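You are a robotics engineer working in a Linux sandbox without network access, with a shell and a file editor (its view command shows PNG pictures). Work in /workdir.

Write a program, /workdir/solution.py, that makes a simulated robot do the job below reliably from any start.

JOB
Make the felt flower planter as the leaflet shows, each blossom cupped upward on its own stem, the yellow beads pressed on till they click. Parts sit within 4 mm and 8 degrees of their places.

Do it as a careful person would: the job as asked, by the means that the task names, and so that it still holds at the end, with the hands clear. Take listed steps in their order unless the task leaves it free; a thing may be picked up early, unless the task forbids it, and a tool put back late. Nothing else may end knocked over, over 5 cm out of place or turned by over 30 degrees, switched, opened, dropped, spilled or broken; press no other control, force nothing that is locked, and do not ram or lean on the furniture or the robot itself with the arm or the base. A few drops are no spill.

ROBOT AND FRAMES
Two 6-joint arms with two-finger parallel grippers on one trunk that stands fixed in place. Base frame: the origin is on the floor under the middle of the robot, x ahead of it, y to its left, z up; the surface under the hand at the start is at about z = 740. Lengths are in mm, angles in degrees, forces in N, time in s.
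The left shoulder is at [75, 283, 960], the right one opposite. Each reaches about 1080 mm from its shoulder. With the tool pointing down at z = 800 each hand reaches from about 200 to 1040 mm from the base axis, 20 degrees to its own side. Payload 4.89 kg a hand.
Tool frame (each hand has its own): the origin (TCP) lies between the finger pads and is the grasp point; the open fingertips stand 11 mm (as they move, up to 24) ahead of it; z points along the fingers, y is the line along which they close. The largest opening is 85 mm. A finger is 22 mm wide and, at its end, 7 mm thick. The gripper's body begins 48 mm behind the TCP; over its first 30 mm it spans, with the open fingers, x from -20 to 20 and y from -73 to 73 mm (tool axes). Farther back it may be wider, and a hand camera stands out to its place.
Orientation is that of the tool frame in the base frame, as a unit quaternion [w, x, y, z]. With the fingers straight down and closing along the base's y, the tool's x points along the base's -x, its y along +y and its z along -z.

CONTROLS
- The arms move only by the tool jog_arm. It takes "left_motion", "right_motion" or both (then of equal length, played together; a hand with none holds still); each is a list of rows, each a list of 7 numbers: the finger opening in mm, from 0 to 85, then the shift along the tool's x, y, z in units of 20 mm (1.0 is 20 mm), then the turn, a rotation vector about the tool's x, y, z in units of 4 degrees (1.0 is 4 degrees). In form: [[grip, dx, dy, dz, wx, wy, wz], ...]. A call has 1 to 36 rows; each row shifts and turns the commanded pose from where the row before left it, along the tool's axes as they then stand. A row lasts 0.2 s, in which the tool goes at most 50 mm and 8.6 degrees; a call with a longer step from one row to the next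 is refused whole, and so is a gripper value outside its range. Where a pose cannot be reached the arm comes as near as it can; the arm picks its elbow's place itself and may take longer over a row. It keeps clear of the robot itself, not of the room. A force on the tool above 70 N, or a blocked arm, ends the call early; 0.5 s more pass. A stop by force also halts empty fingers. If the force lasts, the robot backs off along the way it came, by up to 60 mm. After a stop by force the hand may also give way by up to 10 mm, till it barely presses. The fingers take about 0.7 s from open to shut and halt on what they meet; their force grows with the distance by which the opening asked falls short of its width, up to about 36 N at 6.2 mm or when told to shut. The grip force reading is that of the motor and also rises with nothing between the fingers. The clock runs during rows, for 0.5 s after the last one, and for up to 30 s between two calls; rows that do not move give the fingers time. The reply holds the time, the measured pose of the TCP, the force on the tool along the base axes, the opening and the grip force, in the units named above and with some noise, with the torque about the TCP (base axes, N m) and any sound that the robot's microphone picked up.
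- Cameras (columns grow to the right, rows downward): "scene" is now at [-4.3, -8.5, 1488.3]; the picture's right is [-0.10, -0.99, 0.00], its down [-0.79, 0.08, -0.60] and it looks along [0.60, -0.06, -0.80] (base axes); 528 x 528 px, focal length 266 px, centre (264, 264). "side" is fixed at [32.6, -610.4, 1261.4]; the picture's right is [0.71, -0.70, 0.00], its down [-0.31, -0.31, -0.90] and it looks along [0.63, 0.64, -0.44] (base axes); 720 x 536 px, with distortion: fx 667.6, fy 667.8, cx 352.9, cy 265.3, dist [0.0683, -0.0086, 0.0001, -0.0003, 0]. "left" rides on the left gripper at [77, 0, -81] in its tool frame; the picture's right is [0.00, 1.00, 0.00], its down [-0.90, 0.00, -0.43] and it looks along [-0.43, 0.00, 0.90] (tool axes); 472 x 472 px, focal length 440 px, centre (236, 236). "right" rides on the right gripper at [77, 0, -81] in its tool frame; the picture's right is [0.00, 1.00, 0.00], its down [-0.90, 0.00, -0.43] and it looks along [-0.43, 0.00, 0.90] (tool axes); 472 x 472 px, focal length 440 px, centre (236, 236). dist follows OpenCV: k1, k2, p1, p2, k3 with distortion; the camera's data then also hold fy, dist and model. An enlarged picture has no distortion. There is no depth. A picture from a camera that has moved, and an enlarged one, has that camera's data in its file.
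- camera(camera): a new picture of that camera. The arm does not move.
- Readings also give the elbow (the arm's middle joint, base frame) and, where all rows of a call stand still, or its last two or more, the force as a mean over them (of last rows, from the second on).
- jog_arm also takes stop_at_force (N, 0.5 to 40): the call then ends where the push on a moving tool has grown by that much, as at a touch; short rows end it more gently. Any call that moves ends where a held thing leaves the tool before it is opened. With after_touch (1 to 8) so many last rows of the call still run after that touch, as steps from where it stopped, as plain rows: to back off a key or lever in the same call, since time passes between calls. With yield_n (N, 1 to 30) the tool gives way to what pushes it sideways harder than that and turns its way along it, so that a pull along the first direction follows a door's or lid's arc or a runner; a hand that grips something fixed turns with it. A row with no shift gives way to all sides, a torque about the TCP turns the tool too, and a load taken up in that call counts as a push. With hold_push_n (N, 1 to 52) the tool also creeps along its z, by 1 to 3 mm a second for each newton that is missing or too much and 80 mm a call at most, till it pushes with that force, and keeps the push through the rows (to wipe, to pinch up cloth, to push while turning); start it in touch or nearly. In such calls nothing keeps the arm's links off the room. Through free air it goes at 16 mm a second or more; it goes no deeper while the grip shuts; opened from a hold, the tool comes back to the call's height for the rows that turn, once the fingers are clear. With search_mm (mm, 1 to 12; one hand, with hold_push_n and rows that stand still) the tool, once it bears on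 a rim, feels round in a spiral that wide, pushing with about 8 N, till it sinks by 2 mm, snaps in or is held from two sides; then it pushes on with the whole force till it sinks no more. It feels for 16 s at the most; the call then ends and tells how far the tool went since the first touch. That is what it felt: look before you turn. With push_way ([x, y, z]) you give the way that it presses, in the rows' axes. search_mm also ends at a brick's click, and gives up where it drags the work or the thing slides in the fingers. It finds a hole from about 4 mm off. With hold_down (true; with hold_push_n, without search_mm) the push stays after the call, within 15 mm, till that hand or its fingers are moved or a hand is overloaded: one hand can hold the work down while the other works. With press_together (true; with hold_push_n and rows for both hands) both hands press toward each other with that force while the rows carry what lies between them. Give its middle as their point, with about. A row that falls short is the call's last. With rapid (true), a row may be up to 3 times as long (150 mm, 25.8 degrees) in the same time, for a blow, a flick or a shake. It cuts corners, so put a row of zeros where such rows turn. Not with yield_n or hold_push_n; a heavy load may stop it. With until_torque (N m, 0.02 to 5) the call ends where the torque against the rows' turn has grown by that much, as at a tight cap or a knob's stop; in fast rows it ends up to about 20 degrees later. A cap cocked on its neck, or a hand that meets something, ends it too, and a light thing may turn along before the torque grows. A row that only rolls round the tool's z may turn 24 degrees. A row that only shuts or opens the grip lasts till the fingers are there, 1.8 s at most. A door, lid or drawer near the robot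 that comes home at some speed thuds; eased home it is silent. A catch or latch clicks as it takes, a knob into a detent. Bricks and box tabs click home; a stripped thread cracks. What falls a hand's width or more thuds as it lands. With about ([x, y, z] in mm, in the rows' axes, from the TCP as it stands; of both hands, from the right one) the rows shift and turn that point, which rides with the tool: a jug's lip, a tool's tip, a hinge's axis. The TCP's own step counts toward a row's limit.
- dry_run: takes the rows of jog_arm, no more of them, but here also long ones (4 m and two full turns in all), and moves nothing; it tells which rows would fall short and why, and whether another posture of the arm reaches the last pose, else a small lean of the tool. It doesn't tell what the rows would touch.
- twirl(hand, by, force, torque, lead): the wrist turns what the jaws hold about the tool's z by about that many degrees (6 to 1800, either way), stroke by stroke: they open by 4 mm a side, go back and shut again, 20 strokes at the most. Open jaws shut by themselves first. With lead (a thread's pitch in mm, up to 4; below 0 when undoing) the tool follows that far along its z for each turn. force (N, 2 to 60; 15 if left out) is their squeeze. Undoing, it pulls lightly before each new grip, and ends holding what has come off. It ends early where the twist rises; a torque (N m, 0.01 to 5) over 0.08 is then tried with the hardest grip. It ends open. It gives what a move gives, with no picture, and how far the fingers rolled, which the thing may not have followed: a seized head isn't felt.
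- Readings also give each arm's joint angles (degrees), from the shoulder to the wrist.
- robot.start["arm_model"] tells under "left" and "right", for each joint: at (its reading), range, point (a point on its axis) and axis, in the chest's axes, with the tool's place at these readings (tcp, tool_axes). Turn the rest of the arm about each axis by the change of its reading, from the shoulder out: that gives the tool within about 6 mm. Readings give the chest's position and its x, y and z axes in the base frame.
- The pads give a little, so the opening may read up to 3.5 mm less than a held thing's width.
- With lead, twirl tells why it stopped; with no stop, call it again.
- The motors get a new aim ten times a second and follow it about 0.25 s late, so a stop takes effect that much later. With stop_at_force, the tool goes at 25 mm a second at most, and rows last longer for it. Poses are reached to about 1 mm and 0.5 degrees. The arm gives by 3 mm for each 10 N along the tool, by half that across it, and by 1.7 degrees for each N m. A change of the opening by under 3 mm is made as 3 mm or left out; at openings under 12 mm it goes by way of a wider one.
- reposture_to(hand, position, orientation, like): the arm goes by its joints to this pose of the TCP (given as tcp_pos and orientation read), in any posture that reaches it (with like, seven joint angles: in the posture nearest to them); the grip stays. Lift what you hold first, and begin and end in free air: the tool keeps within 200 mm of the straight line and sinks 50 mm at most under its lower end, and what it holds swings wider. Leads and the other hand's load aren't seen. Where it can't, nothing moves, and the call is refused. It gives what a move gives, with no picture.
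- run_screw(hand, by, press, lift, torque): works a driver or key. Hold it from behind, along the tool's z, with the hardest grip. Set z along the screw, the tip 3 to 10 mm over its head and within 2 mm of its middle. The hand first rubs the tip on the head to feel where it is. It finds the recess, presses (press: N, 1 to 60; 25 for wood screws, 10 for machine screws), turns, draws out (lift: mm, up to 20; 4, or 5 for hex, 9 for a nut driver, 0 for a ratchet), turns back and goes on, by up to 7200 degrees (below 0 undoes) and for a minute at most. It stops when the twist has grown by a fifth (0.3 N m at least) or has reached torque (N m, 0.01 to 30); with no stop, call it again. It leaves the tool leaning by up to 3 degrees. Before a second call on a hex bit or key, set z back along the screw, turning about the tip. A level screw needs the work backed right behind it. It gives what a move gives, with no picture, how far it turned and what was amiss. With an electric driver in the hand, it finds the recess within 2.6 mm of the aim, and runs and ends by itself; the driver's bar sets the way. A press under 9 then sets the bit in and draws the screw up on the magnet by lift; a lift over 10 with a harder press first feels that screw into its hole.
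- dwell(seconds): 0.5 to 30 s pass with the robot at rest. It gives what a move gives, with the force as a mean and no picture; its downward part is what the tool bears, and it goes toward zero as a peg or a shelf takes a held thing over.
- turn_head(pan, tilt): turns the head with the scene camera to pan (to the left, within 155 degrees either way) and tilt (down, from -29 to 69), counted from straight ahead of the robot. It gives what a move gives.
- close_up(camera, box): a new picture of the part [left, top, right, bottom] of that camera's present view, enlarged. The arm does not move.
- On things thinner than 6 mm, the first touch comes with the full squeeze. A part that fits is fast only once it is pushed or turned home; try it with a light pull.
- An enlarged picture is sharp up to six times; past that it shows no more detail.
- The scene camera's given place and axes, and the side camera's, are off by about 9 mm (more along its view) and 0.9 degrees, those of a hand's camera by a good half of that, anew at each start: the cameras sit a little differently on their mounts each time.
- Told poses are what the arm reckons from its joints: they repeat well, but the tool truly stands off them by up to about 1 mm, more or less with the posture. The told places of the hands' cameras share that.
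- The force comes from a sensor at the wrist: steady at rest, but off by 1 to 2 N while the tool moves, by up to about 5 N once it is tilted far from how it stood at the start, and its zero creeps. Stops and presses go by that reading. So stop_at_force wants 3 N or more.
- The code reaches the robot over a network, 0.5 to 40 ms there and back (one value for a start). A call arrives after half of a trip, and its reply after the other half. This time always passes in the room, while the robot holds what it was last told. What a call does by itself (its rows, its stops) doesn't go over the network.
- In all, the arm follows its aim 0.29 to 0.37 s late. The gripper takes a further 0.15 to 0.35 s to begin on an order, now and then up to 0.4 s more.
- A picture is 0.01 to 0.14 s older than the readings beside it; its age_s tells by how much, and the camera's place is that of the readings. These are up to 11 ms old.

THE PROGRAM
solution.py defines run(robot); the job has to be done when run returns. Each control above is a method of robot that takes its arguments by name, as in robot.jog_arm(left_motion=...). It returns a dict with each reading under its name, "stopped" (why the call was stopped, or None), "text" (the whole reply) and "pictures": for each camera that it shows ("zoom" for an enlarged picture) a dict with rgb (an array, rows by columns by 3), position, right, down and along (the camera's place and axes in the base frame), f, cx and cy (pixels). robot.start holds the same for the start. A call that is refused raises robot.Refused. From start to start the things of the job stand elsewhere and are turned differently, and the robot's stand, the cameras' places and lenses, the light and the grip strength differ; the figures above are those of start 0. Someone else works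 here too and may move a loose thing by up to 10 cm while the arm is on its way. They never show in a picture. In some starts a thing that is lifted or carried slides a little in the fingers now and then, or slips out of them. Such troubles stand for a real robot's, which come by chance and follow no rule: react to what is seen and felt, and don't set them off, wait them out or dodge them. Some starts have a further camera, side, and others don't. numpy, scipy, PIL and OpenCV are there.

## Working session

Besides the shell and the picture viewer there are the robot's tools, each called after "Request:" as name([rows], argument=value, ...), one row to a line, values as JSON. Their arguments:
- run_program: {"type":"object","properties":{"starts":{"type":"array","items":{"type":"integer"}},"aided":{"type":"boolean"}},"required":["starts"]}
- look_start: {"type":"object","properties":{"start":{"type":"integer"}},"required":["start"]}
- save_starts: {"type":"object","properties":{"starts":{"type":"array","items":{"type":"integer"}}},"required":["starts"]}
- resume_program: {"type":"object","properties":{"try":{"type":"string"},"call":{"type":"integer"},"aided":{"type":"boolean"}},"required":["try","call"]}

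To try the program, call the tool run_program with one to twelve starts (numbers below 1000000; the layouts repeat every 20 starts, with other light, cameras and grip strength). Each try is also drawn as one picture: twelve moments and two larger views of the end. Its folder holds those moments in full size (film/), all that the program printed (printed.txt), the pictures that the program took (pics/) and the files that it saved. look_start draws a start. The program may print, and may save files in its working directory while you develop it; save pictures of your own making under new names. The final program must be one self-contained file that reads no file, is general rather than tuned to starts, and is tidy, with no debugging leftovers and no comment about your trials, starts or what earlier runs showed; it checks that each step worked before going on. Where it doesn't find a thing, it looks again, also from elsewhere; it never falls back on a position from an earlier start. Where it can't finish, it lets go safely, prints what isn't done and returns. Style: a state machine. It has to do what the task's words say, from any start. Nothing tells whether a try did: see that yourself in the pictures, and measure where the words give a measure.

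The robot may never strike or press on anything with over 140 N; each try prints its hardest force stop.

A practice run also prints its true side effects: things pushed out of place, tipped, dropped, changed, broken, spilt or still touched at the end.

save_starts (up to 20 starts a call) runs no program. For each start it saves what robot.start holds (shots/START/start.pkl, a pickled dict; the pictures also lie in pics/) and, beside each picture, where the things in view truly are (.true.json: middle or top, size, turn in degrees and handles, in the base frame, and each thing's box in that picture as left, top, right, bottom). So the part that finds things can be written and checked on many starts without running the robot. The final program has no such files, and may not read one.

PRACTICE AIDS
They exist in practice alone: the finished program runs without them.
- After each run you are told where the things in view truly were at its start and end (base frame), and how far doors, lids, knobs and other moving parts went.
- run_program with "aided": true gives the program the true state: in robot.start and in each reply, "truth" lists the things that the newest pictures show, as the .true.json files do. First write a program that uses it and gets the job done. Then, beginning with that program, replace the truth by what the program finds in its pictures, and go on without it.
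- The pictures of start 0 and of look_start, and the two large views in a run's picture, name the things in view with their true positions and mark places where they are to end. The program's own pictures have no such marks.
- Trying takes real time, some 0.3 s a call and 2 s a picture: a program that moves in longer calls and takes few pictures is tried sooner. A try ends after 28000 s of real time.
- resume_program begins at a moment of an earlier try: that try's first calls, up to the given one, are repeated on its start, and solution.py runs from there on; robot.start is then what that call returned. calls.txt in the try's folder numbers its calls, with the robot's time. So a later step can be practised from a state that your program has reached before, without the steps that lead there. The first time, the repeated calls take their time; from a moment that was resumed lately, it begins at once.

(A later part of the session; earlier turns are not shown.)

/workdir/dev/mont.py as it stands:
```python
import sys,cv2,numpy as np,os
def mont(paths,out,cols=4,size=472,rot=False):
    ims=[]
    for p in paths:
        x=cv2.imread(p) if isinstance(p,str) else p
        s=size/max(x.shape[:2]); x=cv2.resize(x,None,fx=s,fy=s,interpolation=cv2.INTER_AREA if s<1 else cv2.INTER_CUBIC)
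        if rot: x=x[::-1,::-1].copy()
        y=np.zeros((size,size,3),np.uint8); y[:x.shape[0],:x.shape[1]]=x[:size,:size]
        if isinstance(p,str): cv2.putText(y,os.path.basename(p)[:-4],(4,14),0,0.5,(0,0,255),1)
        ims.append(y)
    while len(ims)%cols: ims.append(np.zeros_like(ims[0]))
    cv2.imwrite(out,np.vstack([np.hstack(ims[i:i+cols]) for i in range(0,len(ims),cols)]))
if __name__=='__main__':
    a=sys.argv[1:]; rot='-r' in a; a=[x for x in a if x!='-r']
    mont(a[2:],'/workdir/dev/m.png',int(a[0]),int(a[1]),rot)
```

```bash
cd /workdir; sed -n 1,300p src/g_job.py
```

```text
# ---------------------------------------------------------------------------------------------
# The job, as a state machine
# ---------------------------------------------------------------------------------------------

TRIES = 14
TOUCH = 4.0
LOOK_HEIGHT = 55.0
PRESS_FORCES = (16, 24, 32, 42, 52)
# Fingers that hold a small blossom or a bead would bear on the cup below before the part is home.
LEFT_SHORT = {'small': 2.5, 'bead': 6.0}
# How far back from its hole or pin, and how far above it, a part is held for aiming.
HOVER = {'leaf': (10, 14), 'stem': (10, 14), 'large': (28, 30), 'small': (22, 26), 'bead': (12, 18)}
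# Where to try next, along the tool's x and y, after a part has missed its hole or pin.
NUDGES = ((0, 0), (0, 0), (-1.5, 0), (1.5, 0), (0, 1.5), (0, -1.5))

# A stance is the tool's (yaw, tilt). Of a group of them, the first that is clear and within reach is taken.
# Calibration: where along the planter the camera is aimed, from how far, and in which stances.
CALIBRATION_VIEWS = ((0, 300, ((0, 0), (0, -12), (0, 12))),
                     (-50, 190, ((85, 0), (85, -12), (85, 12), (85, 24))),
                     (-70, 190, ((0, 25), (40, 25), (-40, 25), (0, 12), (0, 0))),
                     (70, 190, ((0, -22), (-40, -22), (40, -22), (0, -12))),
                     (50, 190, ((-85, 0), (-85, -12), (-85, 12), (-85, 24))))
SURVEY_STANCES = (((0, 10), (0, 0), (0, -12), (0, 20)), ((90, 15), (-90, 15), (60, 0), (-60, 0)))
SIDE_STANCES = (((75, 0), (55, 0), (100, 10)), ((-75, 0), (-55, 0), (-100, 10)),
                ((0, -5), (0, 8), (0, -15)), ((0, 45), (0, 32), (150, 5), (-150, 5)))
# Middles of the survey pictures and spots for setting things down, in the kit's frame.
SURVEY = ((60, -220), (60, 30), (40, -450), (-140, -220), (40, 260), (-140, 30), (-140, -450), (-140, 260), (40, 480))
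SPARE_SPOTS = [(x, y) for x in (-180, -225) for y in range(-280, 281, 40)]


class State(Enum):
    FIND_KIT = auto()
    CALIBRATE = auto()
    CHOOSE = auto()
    SEARCH = auto()
    LOCATE = auto()
    PICK = auto()
    SET_DOWN = auto()
    AIM = auto()
    INSERT = auto()
    PRESS = auto()
    VERIFY = auto()
    RECOVER = auto()
    FINISH = auto()
    END = auto()


class Job:
    """Each state is the method of its name, which returns the next state."""

    def __init__(self, robot):
        self.robot = robot
        self.arms = [Arm(robot, 'right'), Arm(robot, 'left')]
        self.parts = parts_in_order()
        self.kit = self.part = self.plan = self.entry = None
        self.leaflet_foot = LEAFLET_FEET[0]
        self.tries = Counter()      # for each part, how often it had to be tried afresh or set aside
        self.misses = 0             # how often aiming or fitting has failed in the present grip

    def run(self):
        state = State.FIND_KIT
        while state is not State.END:
            try:
                state = getattr(self, state.name.lower())()
            except (Trouble, self.robot.Refused) as trouble:
                print(f'{self.part or "kit"}: {trouble}')
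                self.tries[self.part] += 1
                state = State.RECOVER if self.tries[self.part] < 2 * TRIES else State.END
        missing = [str(part) for part in self.parts if not part.done]
        print('Not done: ' + ', '.join(missing) if missing else 'The planter is finished.')

    # Moving and measuring ---------------------------------------------------------------------

    @property
    def arm(self):
        """The arm at work; the other one is parked."""
        return self.arms[0]

    def placed(self, *but):
        """The parts whose places are known and that aren't in the hand."""
        return [part for part in self.parts if part.frame is not None and part.rests != 'hand' and part not in but]

    def room(self, *without):
        return Room(self.kit, [part.points() for part in self.placed(*without)], self.leaflet_foot)

    def go(self, arm, target):
        if arm is not self.arm:
            self.arm.follow(self.room().route(self.arm, self.arm.parking))
            self.arms.reverse()
        arm.follow(self.room().route(arm, target))

    def face(self, point, distance, stances, arms=None):
        """Points a hand's camera at the point, from farther off if need be. Tells whether that could be done."""
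        room = self.room()
        arms = arms or sorted(self.arms, key=lambda arm: length(point - place(arm.parking)) - 250 * (arm is self.arm))
        for farther, arm, (yaw, tilt) in itertools.product((0, 60, 120), arms, stances):
            tool = aimed(arm, point, distance + farther, yaw, tilt)
            if room.for_arm(arm, tool) > 15 and room.reaches(arm, tool):
                self.go(arm, tool)
                return True
        return False

    def hiders(self, view, part, middle):
        """The hand, its load and what stands between the camera and the part's middle."""
        pieces = [piece for other in self.placed(part) for piece in other.pieces()]
        tops = [carry(self.kit, corners((*low[:2], high[2]), high)) for low, high in FIXTURES[:3]]
        return (self.arm.hiders() + [top for top in tops if top[0, 2] > middle[2]]
                + [piece for piece in pieces if view.depth(piece.mean(0)) < view.depth(middle) - 10])

    def measure(self, part, prior, spread, pivot=None, reach=4.0):
        """Looks at a part that isn't in the hand and fits its pose."""
        shape = part.seen_shape()
        view = self.arm.look(carry(prior, shape.points), margin=reach + 3)
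        hiders = self.hiders(view, part, carry(prior, shape.middle))
        return fit_shape([(view, hiders)], shape, prior, spread, pivot, reach=reach)

    def home(self, part, like=None):
        """The part's frame in its place, of its look-alike turns the one nearest to that of like."""
        home = self.kit @ part.goal
        if like is None:
            return home
        spin = heading(like) - heading(home)
        return home @ turn(Z * (spin - wrap(spin, part.period) if part.period else spin))

    def off_home(self, part):
        """How far the part is from its place: the larger shift of its two ends, and the turn."""
        home, ends = self.home(part, part.frame), np.outer((0, part.shape.top), Z)
        shifts = np.linalg.norm(carry(part.frame, ends) - carry(home, ends), axis=1)
        return shifts.max(), length(rotation_vector(inverse(home) @ part.frame))

    def let_go(self):
        arm = self.arm
        arm.load.frame, arm.load = arm.tool @ arm.hold, None
        arm.set_grip(self.plan.move.release)

    # Getting ready ----------------------------------------------------------------------------

    def find_kit(self):
        for arm in self.arms:
            arm.move(arm.parking)
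        for pan, tilt in ((0, 50), (25, 55), (-25, 55), (0, 35)):
            self.robot.turn_head(pan=pan, tilt=tilt)
            picture = self.robot.camera(camera='scene')['pictures']['scene']
            view = View(picture, told_frame(picture), light_cast(picture['rgb']))
            kit = match_kit(view, np.array([620.0, 0.0, 783.0]), (300, 400), 4)
            if kit is not None:
                box = view.box(carry(kit, corners((-90, -340, BOARD_TOP), (170, 340, 100))), 10)
                picture = self.robot.close_up(camera='scene', box=box)['pictures']['zoom']
                view = View(picture, told_frame(picture), view.cast)
                self.kit = match_kit(view, place(kit), (40, 40), 2)
            if self.kit is not None:
                sort_holders(view, self.kit, self.parts)
                return State.CALIBRATE
        raise Trouble('the head camera does not see it')

    def shoot_holes(self, arm, view, kit):
        """Close pictures of the pairs of holes that the view shows, as (tool pose, view, eyelets) shots."""
        fingers, shots = view.cover(arm.hiders()), []
        for column in range(4):
            rims = {number: carry(kit, ring(8) + HOLES[number]) for number in (column, column + 4)}
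            pixels = {number: view.project(rim) for number, rim in rims.items()}
            numbers = [number for number, rim in pixels.items()
                       if view.shows(rim).all() and not view.lookup(fingers, rim).any()]
            if numbers:
                close = arm.look(np.vstack([rims[number] for number in numbers]))
                shots.append((arm.tool, close, eyelet_pixels(close, kit, numbers)))
        return shots

    def calibrate(self):
        """Finds how a hand's camera sits, and where the planter stands, from several views of the holes."""
        arm = next(arm for arm in self.arms if not arm.calibrated)
        kit, series = self.kit, []
        for y, distance, stances in CALIBRATION_VIEWS:
            if self.face(carry(kit, Y * y), distance, stances, [arm]):
                view = arm.look()
                matched = match_holes(view, kit, 25 if series else 50)
                if matched is not None:
                    kit = kit if series else matched
                    series.append(self.shoot_holes(arm, view, matched))
        if sum(sum(len(eyelets) for _, _, eyelets in shots) > 1 for shots in series) < 4:
            raise Trouble(f'the {arm.name} camera does not see the holes well')
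        mount, kit, error = solve_mount(sum(series, []), arm.mount, kit)
        if error > 0.8:
            raise Trouble(f'the views of the {arm.name} camera do not agree')
        arm.mount, arm.calibrated = mount, True
        if all(each.calibrated for each in self.arms):
            arm.bias = self.kit @ inverse(kit)
            arm.aim = arm.bias @ arm.aim
            return State.CHOOSE
        for part in self.placed():
            part.frame = kit @ inverse(self.kit) @ part.frame
        self.kit = kit
        return State.CALIBRATE

    # Finding a part ---------------------------------------------------------------------------

    def waiting(self):
        """The parts still to be fitted, without those that are given up and those that belong on top of them."""
        left = [part for part in self.parts if not part.done]
        given_up = [part for part in left if self.tries[part] > TRIES]
        return [part for part in left if not any(other is part or other.bears(part) for other in given_up)]

    def choose(self):
        """A part that was lost or has fallen on fitted ones, else the leaflet's next.

        Beads that the flowers would shut in are set aside before the stems go in.
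        """
        waiting = self.waiting()
        if not waiting:
            return State.FINISH
        lost = (part for part in waiting if part.frame is None and part.last_seen is not None)
        fallen = (part for part in waiting if part.frame is not None and part.rests == 'loose'
                  and any(other.rests == 'fitted' and other.gap_to(part) < 8 for other in self.parts))
        awkward = (part for part in waiting if waiting[0].kind != 'leaf' and part.kind == 'bead' and not self.handy(part))
        part = self.part = next(itertools.chain(lost, fallen, awkward, waiting))
        if part.frame is None:
            return State.SEARCH
        if part.rests != 'fitted':
            return State.LOCATE
        self.face(part.middle(), 200, sum(SIDE_STANCES[2::-1], ()))
        return State.PRESS if part.kind == 'bead' and not part.clicked else State.VERIFY

    def handy(self, bead):
        """Whether the bead stands upright where it can be picked once the flowers are up."""
        if bead.frame is None or bead.rests == 'fitted':
            return bead.frame is not None
        flowers = [carry(self.home(part), part.shape.points) for part in self.parts]
        room = Room(self.kit, flowers + [part.points() for part in self.placed(bead)], LEAFLET_FEET[0])
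        move = moves_upright(bead, self.home(bead))[0]
        stands = rate_stands(room, move.sources, move.hold, move.open + 4)
        return lean(bead.frame) < 10 and any(room.reaches_down(arm, tool) for _, tool, _ in stands for arm in self.arms)

    def search(self):
        """Looks where the part was last seen, then over the table, nearest first."""
        part = self.part
        alike = [other for other in self.parts if other.kind == 'bead'] if part.kind == 'bead' else [part]
        lost = [other for other in alike if other.frame is None]
        middles = [carry(self.kit, (x, y, BOARD_TOP)) for x, y in SURVEY]
        if part.last_seen is not None:
            last = np.r_[part.last_seen[:2], middles[0][2]]
            middles = sorted(middles + [last], key=lambda middle: length(middle - last))
        for stances, middle in itertools.product(SURVEY_STANCES, middles):
            for arm in self.arms:
                arm.grip = 85.0
            if self.face(middle, 380, stances):
                sightings = sightings_in(self.arm.look(), self.kit, part, self.placed(), self.arm.hiders())
                for first in sorted(sightings, key=lambda each: length(each.spot - middle))[:len(lost) + 2]:
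                    if lost and self.examine(lost[0], first):
                        self.found(lost.pop(0))
            if not lost:
                break
        if part.frame is None:
            raise Trouble('it is nowhere to be seen')
        return State.CHOOSE

    def found(self, part):
        """Tells from where a part was found whether it is in its place after all."""
        shift_off, turn_off = self.off_home(part)
        part.rests = 'fitted' if shift_off < 7 and turn_off < 12 else 'loose'
        part.done = part.rests == 'fitted' and (part.clicked if part.kind == 'bead' else shift_off < 3.5 and turn_off < 6)

    def sight(self, part, points, first):
        """The patch in a picture of the points that shows the same thing as the first sighting, or None."""
        view = self.arm.look(points, margin=0.7 * part.shape.size + 14)

        def mismatch(sighting):
            middle = crossing(first, sighting)
            height = middle[2] - first.spot[2]
            return first.misses(middle) + 0.01 * height if -20 < height < 200 else np.inf

        best = min(sightings_in(view, self.kit, part, self.placed(), self.arm.hiders()), key=mismatch, default=None)
        if best is None or mismatch(best) > 3 + 0.15 * part.shape.size:
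            return None
        best.hiders = self.hiders(view, part, crossing(first, best))
        return best

    def examine(self, part, first):
        """Finds the pose of what a distant sighting shows, from several sides. Tells whether it is the part."""
        points, sightings = first.over_spot((0, 50, 150)), []
        order = sorted(SIDE_STANCES[:2], key=lambda stances: abs(stances[0][0] - yaw_of(self.arm.aim)))
        for stances in (order[0], SIDE_STANCES[2], order[1], SIDE_STANCES[3]):
            if len(sightings) == (1 if part.kind == 'bead' else 3):
                break
            if not self.face(np.median(points, axis=0), 240, stances):
                continue
            seen = self.sight(part, points, first)
            if seen and len(points) > 1 and angle_between(seen.ray, first.ray) > 12:
                points = crossing(first, seen)[None]
                seen = self.sight(part, points, first)
            if seen and len(points) == 1:
                sightings.append(seen)
        if part.kind == 'bead' and sightings:
            part.frame = self.bead_pose(part, sightings[0], sightings[0].over_spot([points[0, 2] - sightings[0].spot[2]])[0])
        elif len(sightings) > 1 and (fit := fit_loose(sightings, part)).share > 0.48:
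            part.frame = settled(self.kit, part, fit.frame)
        return part.frame is not None

    def bead_pose(self, bead, sighting, middle):
        """Fits the bead and looks at one of its ends to tell which has the hole."""
        fit = fit_bead(sighting, self.kit, bead, middle)
```

```bash
cd /workdir; sed -n 301,560p src/g_job.py; cat dev/dbg.py dev/t0.py dev/t4.py
```

```text
        if not fit.good:
            return None
        frame, along = hole_down(sighting.view, fit.frame), wrap(bearing(fit.frame[:3, 2]), 180)
        for yaw in (along, np.clip(wrap(along + 180), -150, 150)):
            if frame is None and self.face(middle, 190, ((yaw, -12), (yaw, -4))):
                view = self.arm.look(middle[None], margin=16)
                sights = [(view, self.hiders(view, bead, middle))]
                again = fit_shape(sights, bead.shape, fit.frame, (3, 3, 0.1, 2, 2, 8), reach=6)
                frame = hole_down(view, again.frame) if again.good else None
        return frame

    # Taking a part ----------------------------------------------------------------------------

    def spare_spots(self, part):
        room = self.room(part)
        spots = [self.kit @ shift(x, y, TABLE_TOP) for x, y in SPARE_SPOTS]
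        spots = [spot for spot in spots if room.tree.query(place(spot))[0] > 50 + part.shape.size / 2]
        return sorted(spots, key=lambda spot: length(place(spot) - part.middle()))[:9:3]

    def options(self, part, room):
        """Lists of moves, the best first: straight to its place if its turn has come, else to a spare spot."""
        due = part is self.waiting()[0]
        home = raised(self.home(part), LEFT_SHORT.get(part.kind, 0))
        if due and lean(part.frame) < (20 if part.blossom else 10):
            yield moves_upright(part, home)
        moves = holds(part, room)
        if due and part.kind in ('leaf', 'stem'):
            yield moves_tilted(part, moves, home)
        yield moves_aside(part, moves, self.spare_spots(part))

    def make_plan(self, part):
        """Allows less for the leaflet, and at last lets the fingers brush a cup under the part, till there is a way."""
        def cups_under(frame):
            return [other for other in self.placed(part)
                    if other.blossom and other.rests == 'fitted' and length(other.middle() - place(frame)) < 30]

        brushed = [[]] * len(LEAFLET_FEET) + [cups_under(part.frame)]
        for self.leaflet_foot, cups in zip(LEAFLET_FEET + LEAFLET_FEET[:1], brushed):
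            # The cup under a small blossom or a bead in its place is allowed for in LEFT_SHORT.
            put_room = self.room(part, *cups_under(self.home(part)))
            planner = Planner(self.arms, self.room(part, *cups), put_room, variety=max(self.tries[part] - 2, 0) / 2)
            for moves in self.options(part, planner.pick_room):
                if plan := planner.best(moves):
                    return plan
        return None

    def way_to(self, part):
        """The part and a plan for it, else a neighbour that is in the way and a plan for setting that aside."""
        neighbours = [other for other in self.placed(part) if other.rests != 'fitted' and other.gap_to(part) < 45]
        for candidate in [part] + sorted(neighbours, key=part.gap_to):
            if plan := self.make_plan(candidate):
                return candidate, plan
        raise Trouble('neither hand can get at it')

    def locate(self):
        """Plans the grasp, and measures the part again from just above it."""
        part, plan = self.part, self.plan = self.way_to(self.part)
        plan.arm.grip = plan.move.open
        self.go(plan.arm, raised(plan.pick, LOOK_HEIGHT))
        rooted = part.kind in ('leaf', 'stem') and part.rests != 'loose'
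        turnable = bool(part.period) or 10 < lean(part.frame) < 170
        tilt = 0.0 if part.rests == 'loose' and lean(part.frame) < 3 else 1.5
        fit = self.measure(part, plan.source, (2, 2, 0.3, tilt, tilt, 5 * turnable), np.zeros(3) if rooted else None)
        if not fit.good:
            part.lose()
            raise Trouble('it is not where it was')
        gripped = carry(inverse(plan.move.hold), Z * tip_reach(plan.move.width))
        yaw = rotation_vector(fit.frame @ inverse(plan.source))[2] * turnable
        stand = turn(Z * yaw) @ pose(axes=plan.source[:3, :3])
        moved = (carry(fit.frame, gripped) - carry(plan.source, gripped)) * (1, 1, 0)
        part.frame = plan.source = pose(carry(plan.source, gripped) + moved - carry(stand, gripped)) @ stand
        return State.PICK

    def pick(self):
        arm, part, plan = self.arm, self.part, self.plan
        # Where the pads have only a low rim to meet, their tips go right down to the surface.
        down = raised(plan.pick, -0.8 * (part.rests == 'loose' and part.kind != 'bead'))
        over = raised(down, arm.aim[2, 3] - down[2, 3])
        if arm.follow(between(arm.aim, over, 5) + between(over, down, 5), TOUCH) and arm.tool[2, 3] > down[2, 3] + 3:
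            raise Trouble('the fingers met something on the way down')
        arm.set_grip(plan.move.shut)
        if not arm.grip + 1 < arm.opening < plan.move.width + 3:
            raise Trouble(f'the fingers closed to {arm.opening} mm')
        arm.load, arm.width, arm.hold = part, plan.move.width, inverse(arm.tool) @ part.frame
        arm.hold[1, 3] = plan.move.hold[1, 3]
        part.rests, self.misses = 'hand', 0
        arm.move(raised(arm.aim, part.travel + 10), 10)
        return State.AIM if plan.move.home else State.SET_DOWN

    def set_down(self):
        """Puts the held part on a spare spot, from where it is taken afresh."""
        arm, part = self.arm, self.part
        self.tries[part] += 1
        if self.plan.move.home:
            part.frame = arm.tool @ arm.hold
            held = Move([raised(part.frame, 60)], [], arm.hold, arm.width)
            plan = Planner([arm], self.room(), self.room()).best(moves_aside(part, [held], self.spare_spots(part)))
            if plan is None:
                raise Trouble('there is no spot to put it down')
            self.plan = plan
        put = self.plan.goal @ inverse(arm.hold)
        self.go(arm, raised(put, 15))
        arm.move(raised(put, -0.5), 3, TOUCH)
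        self.let_go()
        part.lose()
        arm.move(arm.aim @ shift(z=-50), 15)
        return State.CHOOSE

    # Fitting a part ---------------------------------------------------------------------------

    def aim(self):
        """Measures the part in the hand, and its hole or pin, in one picture."""
        arm, part = self.arm, self.part
        entry = pose(carry(self.home(part), Z * part.travel), self.plan.goal[:3, :3])
        hover, room = hovering(entry @ inverse(arm.hold), *HOVER[part.kind]), self.room()
        hovers = [raised(hover, by) for by in range(3 * self.misses, 80, 8)]
        self.go(arm, next((tool for tool in hovers if room.for_arm(arm, tool) > 8), hovers[0]))
        shape = part.held_shape(arm.hold[1, :3], arm.opening / (arm.width - 0.4))
        foot = carry(arm.tool @ arm.hold, shape.points[shape.points[:, 2] < 80])
        view = arm.look(np.vstack([foot, carry(entry, lathe((0, 8), (-12, 8)))]), 25 if self.misses else 6)
        self.measure_hold(view, shape)
        self.entry = pose((*self.measure_mouth(view, entry)[:2], entry[2, 3]), entry[:3, :3])
        return State.INSERT

    def measure_hold(self, view, shape):
        """Fits the part in the fingers. If it isn't where it was, it is sought where it may have slid or swung to."""
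        arm, part = self.arm, self.part
        pads = arm.tool @ shift(z=tip_reach(arm.width) - 5)
        spread = 1.5, 0.5, 1.0 if part.blossom else 0.1, 1.0, 3.0, 2.0 * bool(part.period)
        held, best = arm.tool @ arm.hold, Fit(None)
        for swung, slid in itertools.product((0, -5, 5, -10, 10, -16, 16, -24, 24), (0, 7)):
            prior = shift(z=-slid) @ pads @ turn(Y * swung) @ inverse(pads) @ held
            fit = fit_shape([(view, arm.finger_fronts())], shape, prior, spread,
                            carry(inverse(prior), place(pads)), arm.tool[:3, :3], reach=5)
            best = fit if fit.share > best.share + 0.05 else best
            if best.share > 0.62:
                break
        if not best.good:
            raise Trouble('it is not seen in the fingers')
        arm.hold = inverse(arm.tool) @ best.frame

    def measure_mouth(self, view, entry):
        """Where the hole or the pin's top is. Both are known beforehand, so one that is hidden does no harm."""
        part, hiders = self.part, self.arm.hiders()
        if part.kind in ('leaf', 'stem'):
            eyelet = eyelet_shape(part.column + 4 * (part.kind == 'stem'))
            fit = fit_shape([(view, hiders)], eyelet, entry, (1.5, 1.5, 0.1, 0, 0, 0), reach=3)
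            return place(fit.frame if fit.good else entry)
        stem = next(stem for stem in self.parts if stem.kind == 'stem' and stem.column == part.column)
        shape = stem_shape(stem.sort, stem.shape.top - (45 if part.kind == 'large' else part.travel))
        fit = fit_shape([(view, hiders)], shape, self.home(stem), (0.3, 0.3, 0.2, 1.2, 1.2, 0), np.zeros(3), reach=6)
        if not fit.good and not self.misses:
            raise Trouble('its stem is not seen')
        return carry(fit.frame if fit.good else stem.frame, Z * stem.shape.top)

    def insert(self):
        arm, part = self.arm, self.part
        entry = self.entry if part.period else pose(place(self.entry)) @ turn(Z * heading(arm.tool @ arm.hold))
        nudge = carry(turn(Z * yaw_of(arm.tool)), (*NUDGES[self.misses % len(NUDGES)], 0))
        at_mouth = pose(nudge) @ entry @ inverse(arm.hold)
        over, level = raised(at_mouth, 5), raised(at_mouth, arm.aim[2, 3] - at_mouth[2, 3])
        arm.follow(between(arm.aim, level, 15) + between(level, over, 10) + [over])
        arm.settle(over, place(arm.hold))
        arm.clicked = False
        depth = part.travel - LEFT_SHORT.get(part.kind, -1.0)
        touched = arm.move(raised(arm.aim, at_mouth[2, 3] - depth - arm.aim[2, 3]), 2, TOUCH)
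        reached = at_mouth[2, 3] - arm.tool[2, 3]
        if touched and reached < min(depth - 1, 4.5):
            # The touch tells how far the part stands out of the fingers, which one picture can't.
            if reached < -0.5:
                arm.hold = inverse(arm.tool) @ raised(arm.tool @ arm.hold, reached - 1)
            raise Trouble(f'it stopped {depth - reached:.0f} mm short')
        # A stem that leans in its hole is drawn upright.
        upright = (place(self.home(part)) - place(entry)) * (1, 1, 0)
        if part.blossom and length(upright) > 1.2:
            arm.move(pose(upright) @ arm.aim, 1)
        self.let_go()
        part.rests, part.clicked = 'fitted', arm.clicked
        arm.move(raised(arm.aim, LOOK_HEIGHT), 20)
        if lean(arm.tool) < 165:
            return State.CHOOSE
        return State.PRESS if part.kind == 'bead' and not part.clicked else State.VERIFY

    def press(self):
        """Pushes a bead home with the shut fingertips, harder and harder till it clicks."""
        arm, part = self.arm, self.part
        seat = carry(self.home(part), Z * 2.5)
        fit = self.measure(part, pose((*place(part.frame)[:2], seat[2])), (2, 2, 0.5, 2, 2, 0))
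        if not fit.good:
            part.lose()
            raise Trouble('it has not stayed on its stem')
        part.frame, arm.clicked = fit.frame, False
        arm.set_grip(0)
        on_top = tool_pose(carry(part.frame, Z * BEAD_HEIGHT) + Z * tip_reach(0), yaw_of(arm.aim))
        arm.move(raised(on_top, 6))
        arm.move(raised(on_top, -8), 2, TOUCH)
        arm.press(PRESS_FORCES, on_top)
        part.clicked, arm.grip = arm.clicked, 30.0
        arm.move(raised(on_top, LOOK_HEIGHT - 10), 10)
        if not part.clicked:
            part.lose()
            raise Trouble('it has not clicked')
        return State.VERIFY

    def verify(self):
        """Checks that the part sits in its place. One that sits badly is taken out and fitted again."""
        part = self.part
        spread = (0.4, 0.4, 2, 2, 2, 6) if part.kind in ('leaf', 'stem') else (2, 2, 1, 3, 3, 6)
        fit = self.measure(part, self.home(part, part.frame), spread, np.zeros(3), reach=5)
        if not fit.good:
            part.lose()
            raise Trouble('it is not seen in its place')
        part.frame = fit.frame
        shift_off, turn_off = self.off_home(part)
        if part.kind != 'bead' and (shift_off > 3.5 or turn_off > 6):
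            print(f'{part}: it is {shift_off:.0f} mm and {turn_off:.0f} degrees off')
            self.tries[part] += 1
            return State.LOCATE if self.tries[part] <= TRIES else State.CHOOSE
        part.done = True
        return State.CHOOSE

    # Ending and starting afresh ---------------------------------------------------------------

    def recover(self):
        arm = self.arm
        giving_up = self.tries[self.part] > TRIES
        if not all(each.calibrated for each in self.arms):
            self.kit = self.kit if any(each.calibrated for each in self.arms) or giving_up else None
            return State.FINISH if giving_up else State.FIND_KIT if self.kit is None else State.CALIBRATE
        if arm.load and arm.opening > arm.grip + 1:
            self.misses += 1
            arm.move(raised(arm.aim, 20), 10)
            go_on = self.plan.move.home and self.misses < len(NUDGES) and not giving_up
            return State.AIM if go_on else State.SET_DOWN
        if arm.load:
            self.note_fall()
        if self.plan and arm.grip < self.plan.move.release:
            arm.set_grip(self.plan.move.release)
        arm.move(raised(arm.aim, 50), 15)
        return State.CHOOSE

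    def note_fall(self):
        """The load has left the fingers. It is sought, and the parts that it may have hit are checked again."""
        arm, part = self.arm, self.part
        part.frame, arm.load = arm.tool @ arm.hold, None
        part.lose()
        uppermost = {(other.column, other.kind == 'leaf'): other for other in self.parts if other.done}
        for other in uppermost.values():
            if other.kind != 'bead' and length((other.middle() - part.last_seen)[:2]) < 90:
                other.done = False

    def finish(self):
        if self.kit is not None:
            self.arm.follow(self.room().route(self.arm, self.arm.parking))
        return State.END


def run(robot):
    Job(robot).run()


# ---- development only ----
import os, time as _time, pickle as _pickle
np.set_printoptions(suppress=True, precision=2, linewidth=200)
_log = open('log.txt', 'w')
_J = {}
def L(*a):
    t = _J['t'] if 't' in _J else 0
    print(f'{t:7.1f}', *a, file=_log, flush=True)
_n = [0]
_fit = fit_shape
def fit_shape(sights, shape, prior, spread, pivot=None, axes=None, reach=4.0):
    r = _fit(sights, shape, prior, spread, pivot, axes, reach)
    if _J.get('state') == 'calibrate':
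        return r
    if _J.get('state') == 'search' and not _J.get('all'):
        return r
    view, hiders = sights[0]
    _n[0] += 1
    name = f"{_n[0]:03d}_{_J.get('state')}"
    img = np.ascontiguousarray(view.raw[:, :, ::-1]).copy()
    for fr, col in ((prior, (0, 0, 255)), (r.frame, (0, 255, 255))):
        pts, _, _ = outline(view, shape, fr, 5)
        hid = view.cover(hiders)
        px = view.project(carry(fr, pts))
        for p in px[view.lookup(hid, px) == 0] if len(px) else []:
            img[int(round(p[1])), int(round(p[0]))] = col
            if col[1]: cv2.circle(img, (int(round(p[0])), int(round(p[1]))), 1, col, -1)
    cv2.putText(img, f'{r.share:.2f} {r.count}', (4, 460), 0, 0.6, (255, 255, 0), 2)
    cv2.imwrite(name + '.jpg', img, [1, 85])
    if KEEP or not r.good:
        _pickle.dump(dict(views=[(dict(rgb=cv2.imencode('.png', v.raw)[1], f=v.focal, cx=v.centre[0] + .5, cy=v.centre[1] + .5), v.frame, v.cast, h) for v, h in sights],
                          shape=(shape.pieces, shape.colours, shape.marks), prior=prior, spread=spread, pivot=pivot, axes=axes, reach=reach), open(name + '.pkl', 'wb'))
    A = np.eye(3) if axes is None else axes
    c = shape.middle if pivot is None else pivot
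    L('   fit', name, f'share {r.share:.2f} n {r.count}', 'd', A.T @ (carry(r.frame, c) - carry(prior, c)), 'rot', A.T @ rotation_vector(r.frame @ inverse(prior)), 'at', carry(r.frame, shape.middle))
    return r
KEEP = True
_vinit = View.__init__
def _vi(self, picture, frame, cast):
    _vinit(self, picture, frame, cast); self.raw = np.array(picture['rgb'])
View.__init__ = _vi
_look = Arm.look
def _lk(self, points=None, margin=6.0):
    v = _look(self, points, margin)
    if points is None or _J.get('state') == 'search':
        _n[0] += 1
        name = f"{_n[0]:03d}_{_J.get('state')}_view"
        cv2.imwrite(name + '.png', v.raw[:, :, ::-1])
        _pickle.dump((dict(f=v.focal, cx=v.centre[0] + .5, cy=v.centre[1] + .5), v.frame, v.cast, self.tool, _J['job'].kit), open(name + '.pkl', 'wb'))
    return v
Arm.look = _lk
_jog = Arm.jog
def _jg(self, rows, **o):
    s = _jog(self, rows, **o)
    r = self.reply; _J['t'] = r['time']
    extra = [l for l in r['text'].split('\n') if not l.startswith(('left', 'right', 'chest', 'head', 'time', 'truth')) and l.strip()]
    L(f'      {self.name[0]} {len(rows)} {o or ""}', place(self.tool), f'yaw {yaw_of(self.tool):.1f} tilt {180 - lean(self.tool):.1f} open {self.opening} gf', r[self.name + '_finger_force'], 'F', r[self.name + '_force'], extra or '')
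    return s
Arm.jog = _jg
_sm = solve_mount
def solve_mount(shots, mount, kit):
    r = _sm(shots, mount, kit)
    L('   mount', place(inverse(mount) @ r[0]), rotation_vector(inverse(mount) @ r[0]), 'kit', place(r[1]), heading(r[1]), 'rms', r[2], [len(s[2]) for s in shots])
    return r
def _wrap(name):
    f = getattr(Job, name)
    def g(self):
        _J['state'] = name; _J['job'] = self
        L(name.upper(), self.part or '', f'cpu {_time.process_time():.0f}')
        if name in ('locate', 'search', 'set_down', 'recover'):
            _n[0] += 1
            idx = lambda p: None if p is None else self.parts.index(p)
            _pickle.dump(dict(kit=self.kit, part=idx(self.part), tries={idx(k): v for k, v in self.tries.items()}, foot=self.leaflet_foot,
                              arms=[dict(name=a.name, mount=a.mount, bias=a.bias, grip=a.grip, cast=a.cast, aim=a.aim, hold=a.hold, width=a.width, load=idx(a.load)) for a in self.arms],
                              parts=[(p.frame, p.rests, p.last_seen, p.done, p.clicked) for p in self.parts]), open(f'{_n[0]:03d}_{name}.job', 'wb'))
        if 'STOP' in globals() and STOP(self, name):
            return State.END
        try:
            return f(self)
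        except Exception as e:
            L('   !!!', repr(e))
            raise
    setattr(Job, name, g)
for _s in State:
    if _s is not State.END: _wrap(_s.name.lower())
_ex = Job.examine
def _exm(self, part, first):
    L('   examine', part, first.spot, f'area {first.area:.0f}')
    r = _ex(self, part, first)
    L('   ->', r, *((part.middle(), 'axis', part.frame[:3, 2]) if r else ()))
    return r
Job.examine = _exm
_fl = fit_loose
def fit_loose(sightings, part):
    r = _fl(sightings, part)
    ims = []
    for s in sightings:
        img = np.ascontiguousarray(s.view.raw[:, :, ::-1]).copy()
        for p in s.view.project(carry(r.frame, outline(s.view, part.shape, r.frame, 5)[0])):
            cv2.circle(img, (int(round(p[0])), int(round(p[1]))), 1, (0, 0, 255), -1)
        ims.append(img)
    _n[0] += 1
    cv2.imwrite(f'{_n[0]:03d}_loose.jpg', np.hstack(ims), [1, 85])
    L(f'   loose {_n[0]:03d} share {r.share:.2f} n {r.count}')
    return r
_mp = Job.make_plan
def _mkp(self, part):
    p = _mp(self, part)
    if p is None:
        L('   no plan for', part)
        return p
    put = p.goal @ inverse(p.move.hold)
    L(f'   plan {part}: {p.arm.name} home {p.move.home} width {p.move.width:.1f} cost {p.cost:.1f} pick yaw {yaw_of(p.pick):.0f} tilt {180 - lean(p.pick):.0f} put yaw {yaw_of(put):.0f} tilt {180 - lean(put):.0f} lean {lean(p.source):.0f}->{lean(p.goal):.0f} foot {self.leaflet_foot}')
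    return p
Job.make_plan = _mkp
KEEP = False

# lets parts fall on their way, to practise the recovery
_aim = Job.aim
_dropped = set()
def _aimdrop(self):
    part, arm = self.part, self.arm
    rng = np.random.default_rng([int(abs(self.robot.start['pictures']['scene']['position'][0]) * 100), self.parts.index(part)])
    if part in _dropped or rng.uniform() > DROP.get(part.kind, 0):
        return _aim(self)
    _dropped.add(part)
    entry = pose(carry(self.home(part), Z * part.travel), self.plan.goal[:3, :3])
    way = self.room().route(arm, raised(hovering(entry @ inverse(arm.hold), *HOVER[part.kind]), 10))
    arm.follow(way[:rng.integers(1, len(way) + 1)])
    grip = arm.grip
    L('   DROP', part, place(arm.tool @ arm.hold))
    print('DROP', part)
    arm.set_grip(arm.opening + 9)
    arm.move(raised(arm.aim, 45))
    arm.set_grip(grip)
    raise Trouble('dropped on purpose')
Job.aim = _aimdrop
DROP = dict(leaf=0.4, stem=0.4, large=0.4, small=0.4, bead=0.4)
KEEP = False
TRIES = 8
```

```bash
cd /workdir; ls runs | tail -8; for s in 22 27; do echo == $s; grep -n -B14 -A6 '!!!' runs/016_start$s/log.txt | cut -c1-200 | head -90; done
```

```text
015_start0
015_start4
016_start22
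016_start23
016_start26
016_start27
016_start28
016_start30
== 22
108-  136.7       r 11  [655.5 -38.2 928.1] yaw 0.1 tilt 5.2 open 85.2 gf 0.0 F [-0.4, -1.0, -0.1] 
109-  136.7    -> True [709.17 -19.75 756.92] axis [0. 0. 1.]
110-  136.7    examine bead of flower 2 [498.89 -72.15 740.66] area 163
111-  140.1       r 12  [ 501.6 -109.9  922.9] yaw 74.8 tilt 0.3 open 85.2 gf 0.1 F [0.4, -0.4, 0.1] 
112-  140.1    -> True [500.49 -74.76 751.65] axis [0. 0. 1.]
113-  143.7       r 12  [ 625.3   79.6 1019.2] yaw -0.1 tilt 9.8 open 85.2 gf 0.0 F [0.3, -0.5, -0.6] 
114-  143.7    examine bead of flower 4 [792.01  -0.32 740.66] area 152
115-  146.9       r 12  [754.9  34.5 922.7] yaw -74.9 tilt 0.1 open 85.2 gf 0.1 F [-0.6, -0.7, -0.2] 
116-  146.9    -> True [784.9    3.03 751.75] axis [0. 0. 1.]
117-  146.9 CHOOSE bead of flower 1 cpu 13
118-  146.9 LOCATE bead of flower 3 cpu 13
119-  146.9    plan bead of flower 3: right home False width 15.0 cost 7.9 pick yaw -0 tilt 0 put yaw 0 tilt 0 lean 0->0 foot 188.0
120-  155.7       r 11  [709.4 -19.4 830.4] yaw 0.1 tilt 0.2 open 26.8 gf 0.1 F [0.1, -0.6, -0.1] 
121-  155.7    fit 044_locate share 0.09 n 175 d [ 2.65 -0.16  0.03] rot [0. 0. 0.] at [711.82 -19.9  756.95]
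122:  155.7    !!! Trouble('it is not where it was')
123-  155.7 RECOVER bead of flower 3 cpu 18
124-  157.4       r 4  [709.2 -19.5 880.4] yaw 0.0 tilt 0.2 open 26.8 gf 0.0 F [-0.3, -0.5, -0.5] 
125-  157.4 CHOOSE bead of flower 3 cpu 18
126-  157.4 SEARCH bead of flower 3 cpu 18
127-  159.2       r 5  [ 669.5  -20.1 1019.2] yaw 0.0 tilt 9.9 open 84.8 gf 0.0 F [0.5, -0.8, -0.5] 
128-  159.2    examine bead of flower 3 [678.79  33.33 749.66] area 144
--
149-  197.2    examine bead of flower 3 [428.    49.69 740.66] area 151
150-  200.5       l 12  [406.76  26.37 922.77] yaw 74.6 tilt 0.1 open 85.2 gf 0.0 F [-0.1, 0.2, 0.1] 
151-  200.5    -> True [425.41  49.94 747.91] axis [0. 0. 1.]
152-  200.5 CHOOSE bead of flower 3 cpu 28
153-  200.5 LOCATE bead of flower 4 cpu 28
154-  200.5    plan bead of flower 4: left home False width 15.0 cost 13.6 pick yaw -0 tilt 0 put yaw 0 tilt 0 lean 0->0 foot 188.0
155-  206.8       l 15  [775.17   4.2  829.97] yaw 0.1 tilt 0.3 open 26.8 gf 0.2 F [-0.1, 0.2, -0.3] 
156-  206.8    fit 058_locate share 0.79 n 174 d [-0.84 -1.51 -0.21] rot [0. 0. 0.] at [784.07   1.53 751.55]
157-  206.8 PICK bead of flower 4 cpu 30
158-  210.3       l 13 {'stop_at_force': 4.0} [774.67   1.5  774.87] yaw 0.1 tilt 0.3 open 26.8 gf 0.1 F [0.3, 0.1, 0.1] 
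159-  211.8       l 1  [774.77   1.5  775.07] yaw 0.1 tilt 0.3 open 12.4 gf 16.5 F [0.1, -0.2, 0.0] 
160-  212.9       l 2  [774.77   1.8  795.07] yaw 0.1 tilt 0.3 open 12.4 gf 16.5 F [0.3, -0.3, -0.6] 
161-  212.9 SET_DOWN bead of flower 4 cpu 30
162-  215.6       l 18  [576.27 -15.57 885.17] yaw 0.3 tilt 0.2 open 9.6 gf 0.0 F [-0.1, -0.1, -0.7] ['stopped in row 10 (left hand): the held thing left the tool; the commanded pose is now the measur
163:  215.6    !!! Trouble('the left arm was stopped: stopped in row 10 (left hand): the held thing left the tool; the commanded pose is now the measured one')
164-  215.6 RECOVER bead of flower 4 cpu 31
165-  216.7       l 1  [576.17 -15.87 885.47] yaw 0.3 tilt 0.2 open 22.4 gf 0.1 F [0.4, -0.2, -0.6] 
166-  218.2       l 4  [575.87 -15.97 935.27] yaw 0.3 tilt 0.2 open 22.4 gf 0.1 F [0.2, 0.1, -0.2] 
167-  218.2 CHOOSE bead of flower 4 cpu 31
168-  218.2 SEARCH bead of flower 4 cpu 31
169-  220.4       l 4  [ 545.57  -14.48 1018.87] yaw 0.3 tilt 10.0 open 85.2 gf 0.0 F [0.0, -0.2, -0.1] 
--
506-  605.7    plan bead of flower 2: right home True width 15.0 cost 7.3 pick yaw 4 tilt 0 put yaw 0 tilt 0 lean 0->0 foot 188.0
507-  610.1       r 12  [493.8 -74.4 828.4] yaw 4.4 tilt 0.3 open 26.8 gf 0.0 F [0.4, -1.1, 0.6] 
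508-  610.1    fit 148_locate share 0.77 n 175 d [-1.42  1.74 -0.16] rot [0. 0. 0.] at [499.07 -73.02 751.49]
509-  610.1 PICK bead of flower 2 cpu 75
510-  613.6       r 13 {'stop_at_force': 4.0} [492.9 -73.5 773. ] yaw 4.4 tilt 0.2 open 26.8 gf 0.0 F [0.4, -1.6, 0.4] 
511-  616.0       r 1  [492.9 -73.5 773.1] yaw 4.4 tilt 0.2 open 14.4 gf 22.6 F [0.3, -1.7, 0.4] 
512-  617.1       r 2  [492.8 -73.6 792.6] yaw 4.4 tilt 0.2 open 14.4 gf 22.6 F [-0.1, -1.3, -0.3] 
513-  617.1 AIM bead of flower 2 cpu 75
514-  620.4       r 12  [628.6  85.6 949.5] yaw 0.1 tilt 0.1 open 14.4 gf 22.4 F [0.1, -1.8, 0.5] 
515-  620.4    fit 149_aim share 0.62 n 175 d [0.95 0.18 0.02] rot [0.24 3.25 0.  ] at [633.65  85.81 927.68]
516-  620.4    fit 150_aim share 0.94 n 44 d [ 0.03 -0.01 -0.  ] rot [-0.05  0.26  0.  ] at [623.78  85.46 898.65]
517-  620.4 INSERT bead of flower 2 cpu 75
518-  622.1       r 4  [617.5  85.6 937. ] yaw 0.1 tilt 3.3 open 14.4 gf 22.3 F [0.2, -1.3, 0.6] 
519-  623.4       r 5 {'stop_at_force': 4.0} [617.8  85.8 936.3] yaw 0.1 tilt 3.3 open 14.4 gf 22.9 F [-0.1, -1.5, 1.5] ["stopped in row 4 (right hand): the force on the tool changed by as much as was
520:  623.4    !!! Trouble('it stopped 8 mm short')
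521-  623.4 RECOVER bead of flower 2 cpu 75
522-  624.5       r 2  [617.8  84.9 956. ] yaw 0.1 tilt 3.3 open 14.4 gf 22.3 F [0.2, -1.8, 0.0] 
523-  624.5 AIM bead of flower 2 cpu 75
524-  625.6       r 2  [628.5  84.3 958.4] yaw 0.1 tilt 3.3 open 14.4 gf 22.4 F [-0.5, -1.5, 0.2] 
525-  625.6    fit 152_aim share 0.73 n 175 d [-3.92  0.1  -0.01] rot [-0.35 -3.56  0.  ] at [639.16  84.88 932.58]
526-  625.6    fit 153_aim share 0.88 n 44 d [ 0.04 -0.01 -0.02] rot [-0.01  0.3  -0.  ] at [623.88  85.37 898.64]
== 27
489-  580.9       r 4  [572.9  35.1 979.2] yaw -30.1 tilt 0.1 open 29.9 gf 0.0 F [0.3, 0.4, -0.5] 
490-  580.9 VERIFY bead of flower 2 cpu 75
491-  580.9    fit 133_verify share 0.96 n 174 d [ 0.14 -0.23  1.09] rot [-0.51 -0.33  0.07] at [572.86  34.81 901.43]
492-  580.9 CHOOSE bead of flower 2 cpu 75
493-  580.9 LOCATE bead of flower 4 cpu 75
494-  580.9    plan bead of flower 4: right home True width 15.0 cost 4.1 pick yaw -21 tilt 0 put yaw -15 tilt 0 lean 0->0 foot 188.0
495-  585.8       r 8  [374.6  -1.5 823.8] yaw -21.6 tilt 0.3 open 26.7 gf 0.0 F [0.6, 0.1, 0.5] 
496-  585.8    fit 135_locate share 0.87 n 175 d [-0.07 -0.37  0.03] rot [0. 0. 0.] at [374.65  -1.24 747.36]
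497-  585.8 PICK bead of flower 4 cpu 77
498-  589.2       r 13 {'stop_at_force': 4.0} [374.8  -1.6 768.5] yaw -21.6 tilt 0.3 open 26.7 gf 0.1 F [0.9, 0.3, 0.4] 
499-  590.5       r 1  [374.8  -1.6 768.5] yaw -21.0 tilt 0.3 open 14.8 gf 19.9 F [0.7, 0.2, 0.3] 
500-  591.5       r 2  [374.8  -1.6 789. ] yaw -21.0 tilt 0.3 open 14.8 gf 20.0 F [0.4, 0.0, -0.4] 
501-  591.5 AIM bead of flower 4 cpu 77
502-  593.2       r 13  [374.7  -1.5 949.2] yaw -21.0 tilt 0.3 open 9.6 gf 3.5 F [0.4, 0.2, 0.4] ['stopped in row 6 (right hand): the held thing left the tool; the commanded pose is now the measured o
503:  593.2    !!! Trouble('the right arm was stopped: stopped in row 6 (right hand): the held thing left the tool; the commanded pose is now the measured one')
504-  593.2 RECOVER bead of flower 4 cpu 77
505-  594.5       r 1  [374.7  -1.5 949.3] yaw -21.0 tilt 0.3 open 22.3 gf 0.1 F [0.6, 0.4, 0.0] ['heard: thud']
506-  595.9       r 4  [374.7  -1.4 999.1] yaw -21.0 tilt 0.3 open 22.3 gf 0.2 F [0.3, 0.0, 0.1] 
507-  595.9 CHOOSE bead of flower 4 cpu 77
508-  595.9 SEARCH bead of flower 4 cpu 77
509-  597.6       r 5  [ 335.7   -2.4 1010.8] yaw -0.1 tilt 9.8 open 85.3 gf 0.1 F [0.6, 0.3, -0.4] 
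```

```bash
cd /workdir; sed -n 85,118p runs/016_start22/log.txt | cut -c1-200; ls runs/016_start22 | sed -n 1,80p | tr '\n' ' '
```

```text
  109.2       l 12 {'stop_at_force': 4.0} [740.48 -39.31 813.17] yaw -89.7 tilt 0.3 open 20.0 gf 0.1 F [0.2, 0.1, -0.1] 
  110.5       l 1  [740.48 -39.31 813.17] yaw -89.7 tilt 0.3 open 2.4 gf 32.1 F [0.1, 0.1, 0.0] 
  111.8       l 3  [740.58 -39.61 836.67] yaw -89.7 tilt 0.3 open 2.4 gf 32.5 F [0.5, 0.1, -0.4] 
  111.8 AIM leaf of flower 4 cpu 11
  113.9       l 7  [583.79 -64.77 858.67] yaw -89.7 tilt 0.3 open 2.4 gf 32.1 F [0.6, -0.2, -0.1] 
  113.9    fit 028_aim share 0.75 n 64 d [-0.73  0.03  0.  ] rot [0.13 0.75 0.37] at [583.5  -65.54 810.15]
  113.9    fit 029_aim share 0.79 n 60 d [-0.37 -0.5  -0.01] rot [0. 0. 0.] at [583.25 -55.28 783.65]
  113.9 INSERT leaf of flower 4 cpu 11
  115.5       l 3  [583.49 -53.77 849.67] yaw -89.7 tilt 0.5 open 2.4 gf 31.6 F [-0.2, 0.0, -0.1] 
  118.2       l 10 {'stop_at_force': 4.0} [583.09 -54.07 830.87] yaw -89.7 tilt 0.5 open 2.4 gf 31.8 F [-0.3, 0.7, 2.7] 
  119.5       l 1  [583.09 -53.87 829.77] yaw -89.7 tilt 0.9 open 16.0 gf 0.0 F [-0.4, -0.4, -0.1] 
  120.7       l 3  [582.99 -53.67 884.57] yaw -89.7 tilt 0.9 open 16.0 gf 0.1 F [-0.2, -0.3, -0.6] 
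  120.7 VERIFY leaf of flower 4 cpu 11
  120.7    fit 030_verify share 0.97 n 128 d [-0.11  0.34 -0.31] rot [ 0.52 -0.27  0.72] at [583.28 -54.88 817.84]
  120.7 CHOOSE leaf of flower 4 cpu 11
  120.7 SEARCH bead of flower 1 cpu 11
  125.1       l 17  [418.17 539.27 998.97] yaw 0.0 tilt 0.2 open 85.2 gf 0.0 F [-0.4, 0.3, -0.1] 
  128.2       r 12  [ 626.6 -170.6 1018.3] yaw 0.3 tilt 10.1 open 85.2 gf 0.0 F [0.3, -0.6, -0.7] 
  128.2    examine bead of flower 1 [ 734.17 -214.71  749.66] area 165
  131.4       r 12  [ 704.8 -234.3  932.2] yaw 74.8 tilt 0.2 open 85.2 gf 0.0 F [-0.1, -0.6, -0.1] 
  131.4    -> True [ 730.75 -213.37  756.92] axis [0. 0. 1.]
  131.4    examine bead of flower 3 [711.74 -16.38 749.66] area 178
  133.6       r 6  [685.7 -62.9 930.7] yaw 74.8 tilt 0.0 open 85.2 gf 0.1 F [0.1, -1.0, -0.4] 
  136.7       r 11  [655.5 -38.2 928.1] yaw 0.1 tilt 5.2 open 85.2 gf 0.0 F [-0.4, -1.0, -0.1] 
  136.7    -> True [709.17 -19.75 756.92] axis [0. 0. 1.]
  136.7    examine bead of flower 2 [498.89 -72.15 740.66] area 163
  140.1       r 12  [ 501.6 -109.9  922.9] yaw 74.8 tilt 0.3 open 85.2 gf 0.1 F [0.4, -0.4, 0.1] 
  140.1    -> True [500.49 -74.76 751.65] axis [0. 0. 1.]
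  143.7       r 12  [ 625.3   79.6 1019.2] yaw -0.1 tilt 9.8 open 85.2 gf 0.0 F [0.3, -0.5, -0.6] 
  143.7    examine bead of flower 4 [792.01  -0.32 740.66] area 152
  146.9       r 12  [754.9  34.5 922.7] yaw -74.9 tilt 0.1 open 85.2 gf 0.1 F [-0.6, -0.7, -0.2] 
  146.9    -> True [784.9    3.03 751.75] axis [0. 0. 1.]
  146.9 CHOOSE bead of flower 1 cpu 13
  146.9 LOCATE bead of flower 3 cpu 13
001_calibrate_view.pkl 001_calibrate_view.png 002_calibrate_view.pkl 002_calibrate_view.png 003_calibrate_view.pkl 003_calibrate_view.png 004_calibrate_view.pkl 004_calibrate_view.png 005_calibrate_view.pkl 005_calibrate_view.png 006_calibrate_view.pkl 006_calibrate_view.png 007_calibrate_view.pkl 007_calibrate_view.png 008_calibrate_view.pkl 008_calibrate_view.png 009_calibrate_view.pkl 009_calibrate_view.png 010_calibrate_view.pkl 010_calibrate_view.png 011_locate.job 012_locate.jpg 013_aim.jpg 014_aim.jpg 015_verify.jpg 016_locate.job 017_locate.jpg 018_aim.jpg 019_aim.jpg 020_verify.jpg 021_locate.job 022_locate.jpg 023_aim.jpg 024_aim.jpg 025_verify.jpg 026_locate.job 027_locate.jpg 028_aim.jpg 029_aim.jpg 030_verify.jpg 031_search.job 032_search_view.pkl 032_search_view.png 033_search_view.pkl 033_search_view.png 034_search_view.pkl 034_search_view.png 035_search_view.pkl 035_search_view.png 036_search_view.pkl 036_search_view.png 037_search_view.pkl 037_search_view.png 038_search_view.pkl 038_search_view.png 039_search_view.pkl 039_search_view.png 040_search_view.pkl 040_search_view.png 041_search_view.pkl 041_search_view.png 042_search_view.pkl 042_search_view.png 043_locate.job 044_locate.jpg 044_locate.pkl 045_recover.job 046_search.job 047_search_view.pkl 047_search_view.png 048_search_view.pkl 048_search_view.png 049_search_view.pkl 049_search_view.png 050_locate.job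 051_locate.jpg 052_set_down.job 053_search.job 054_search_view.pkl 054_search_view.png 
```

```bash
cd /workdir; r=runs/016_start22; python3 dev/mont.py 3 472 $r/037_search_view.png $r/038_search_view.png $r/039_search_view.png $r/040_search_view.png $r/041_search_view.png $r/042_search_view.png
```

```text
(no output)
```

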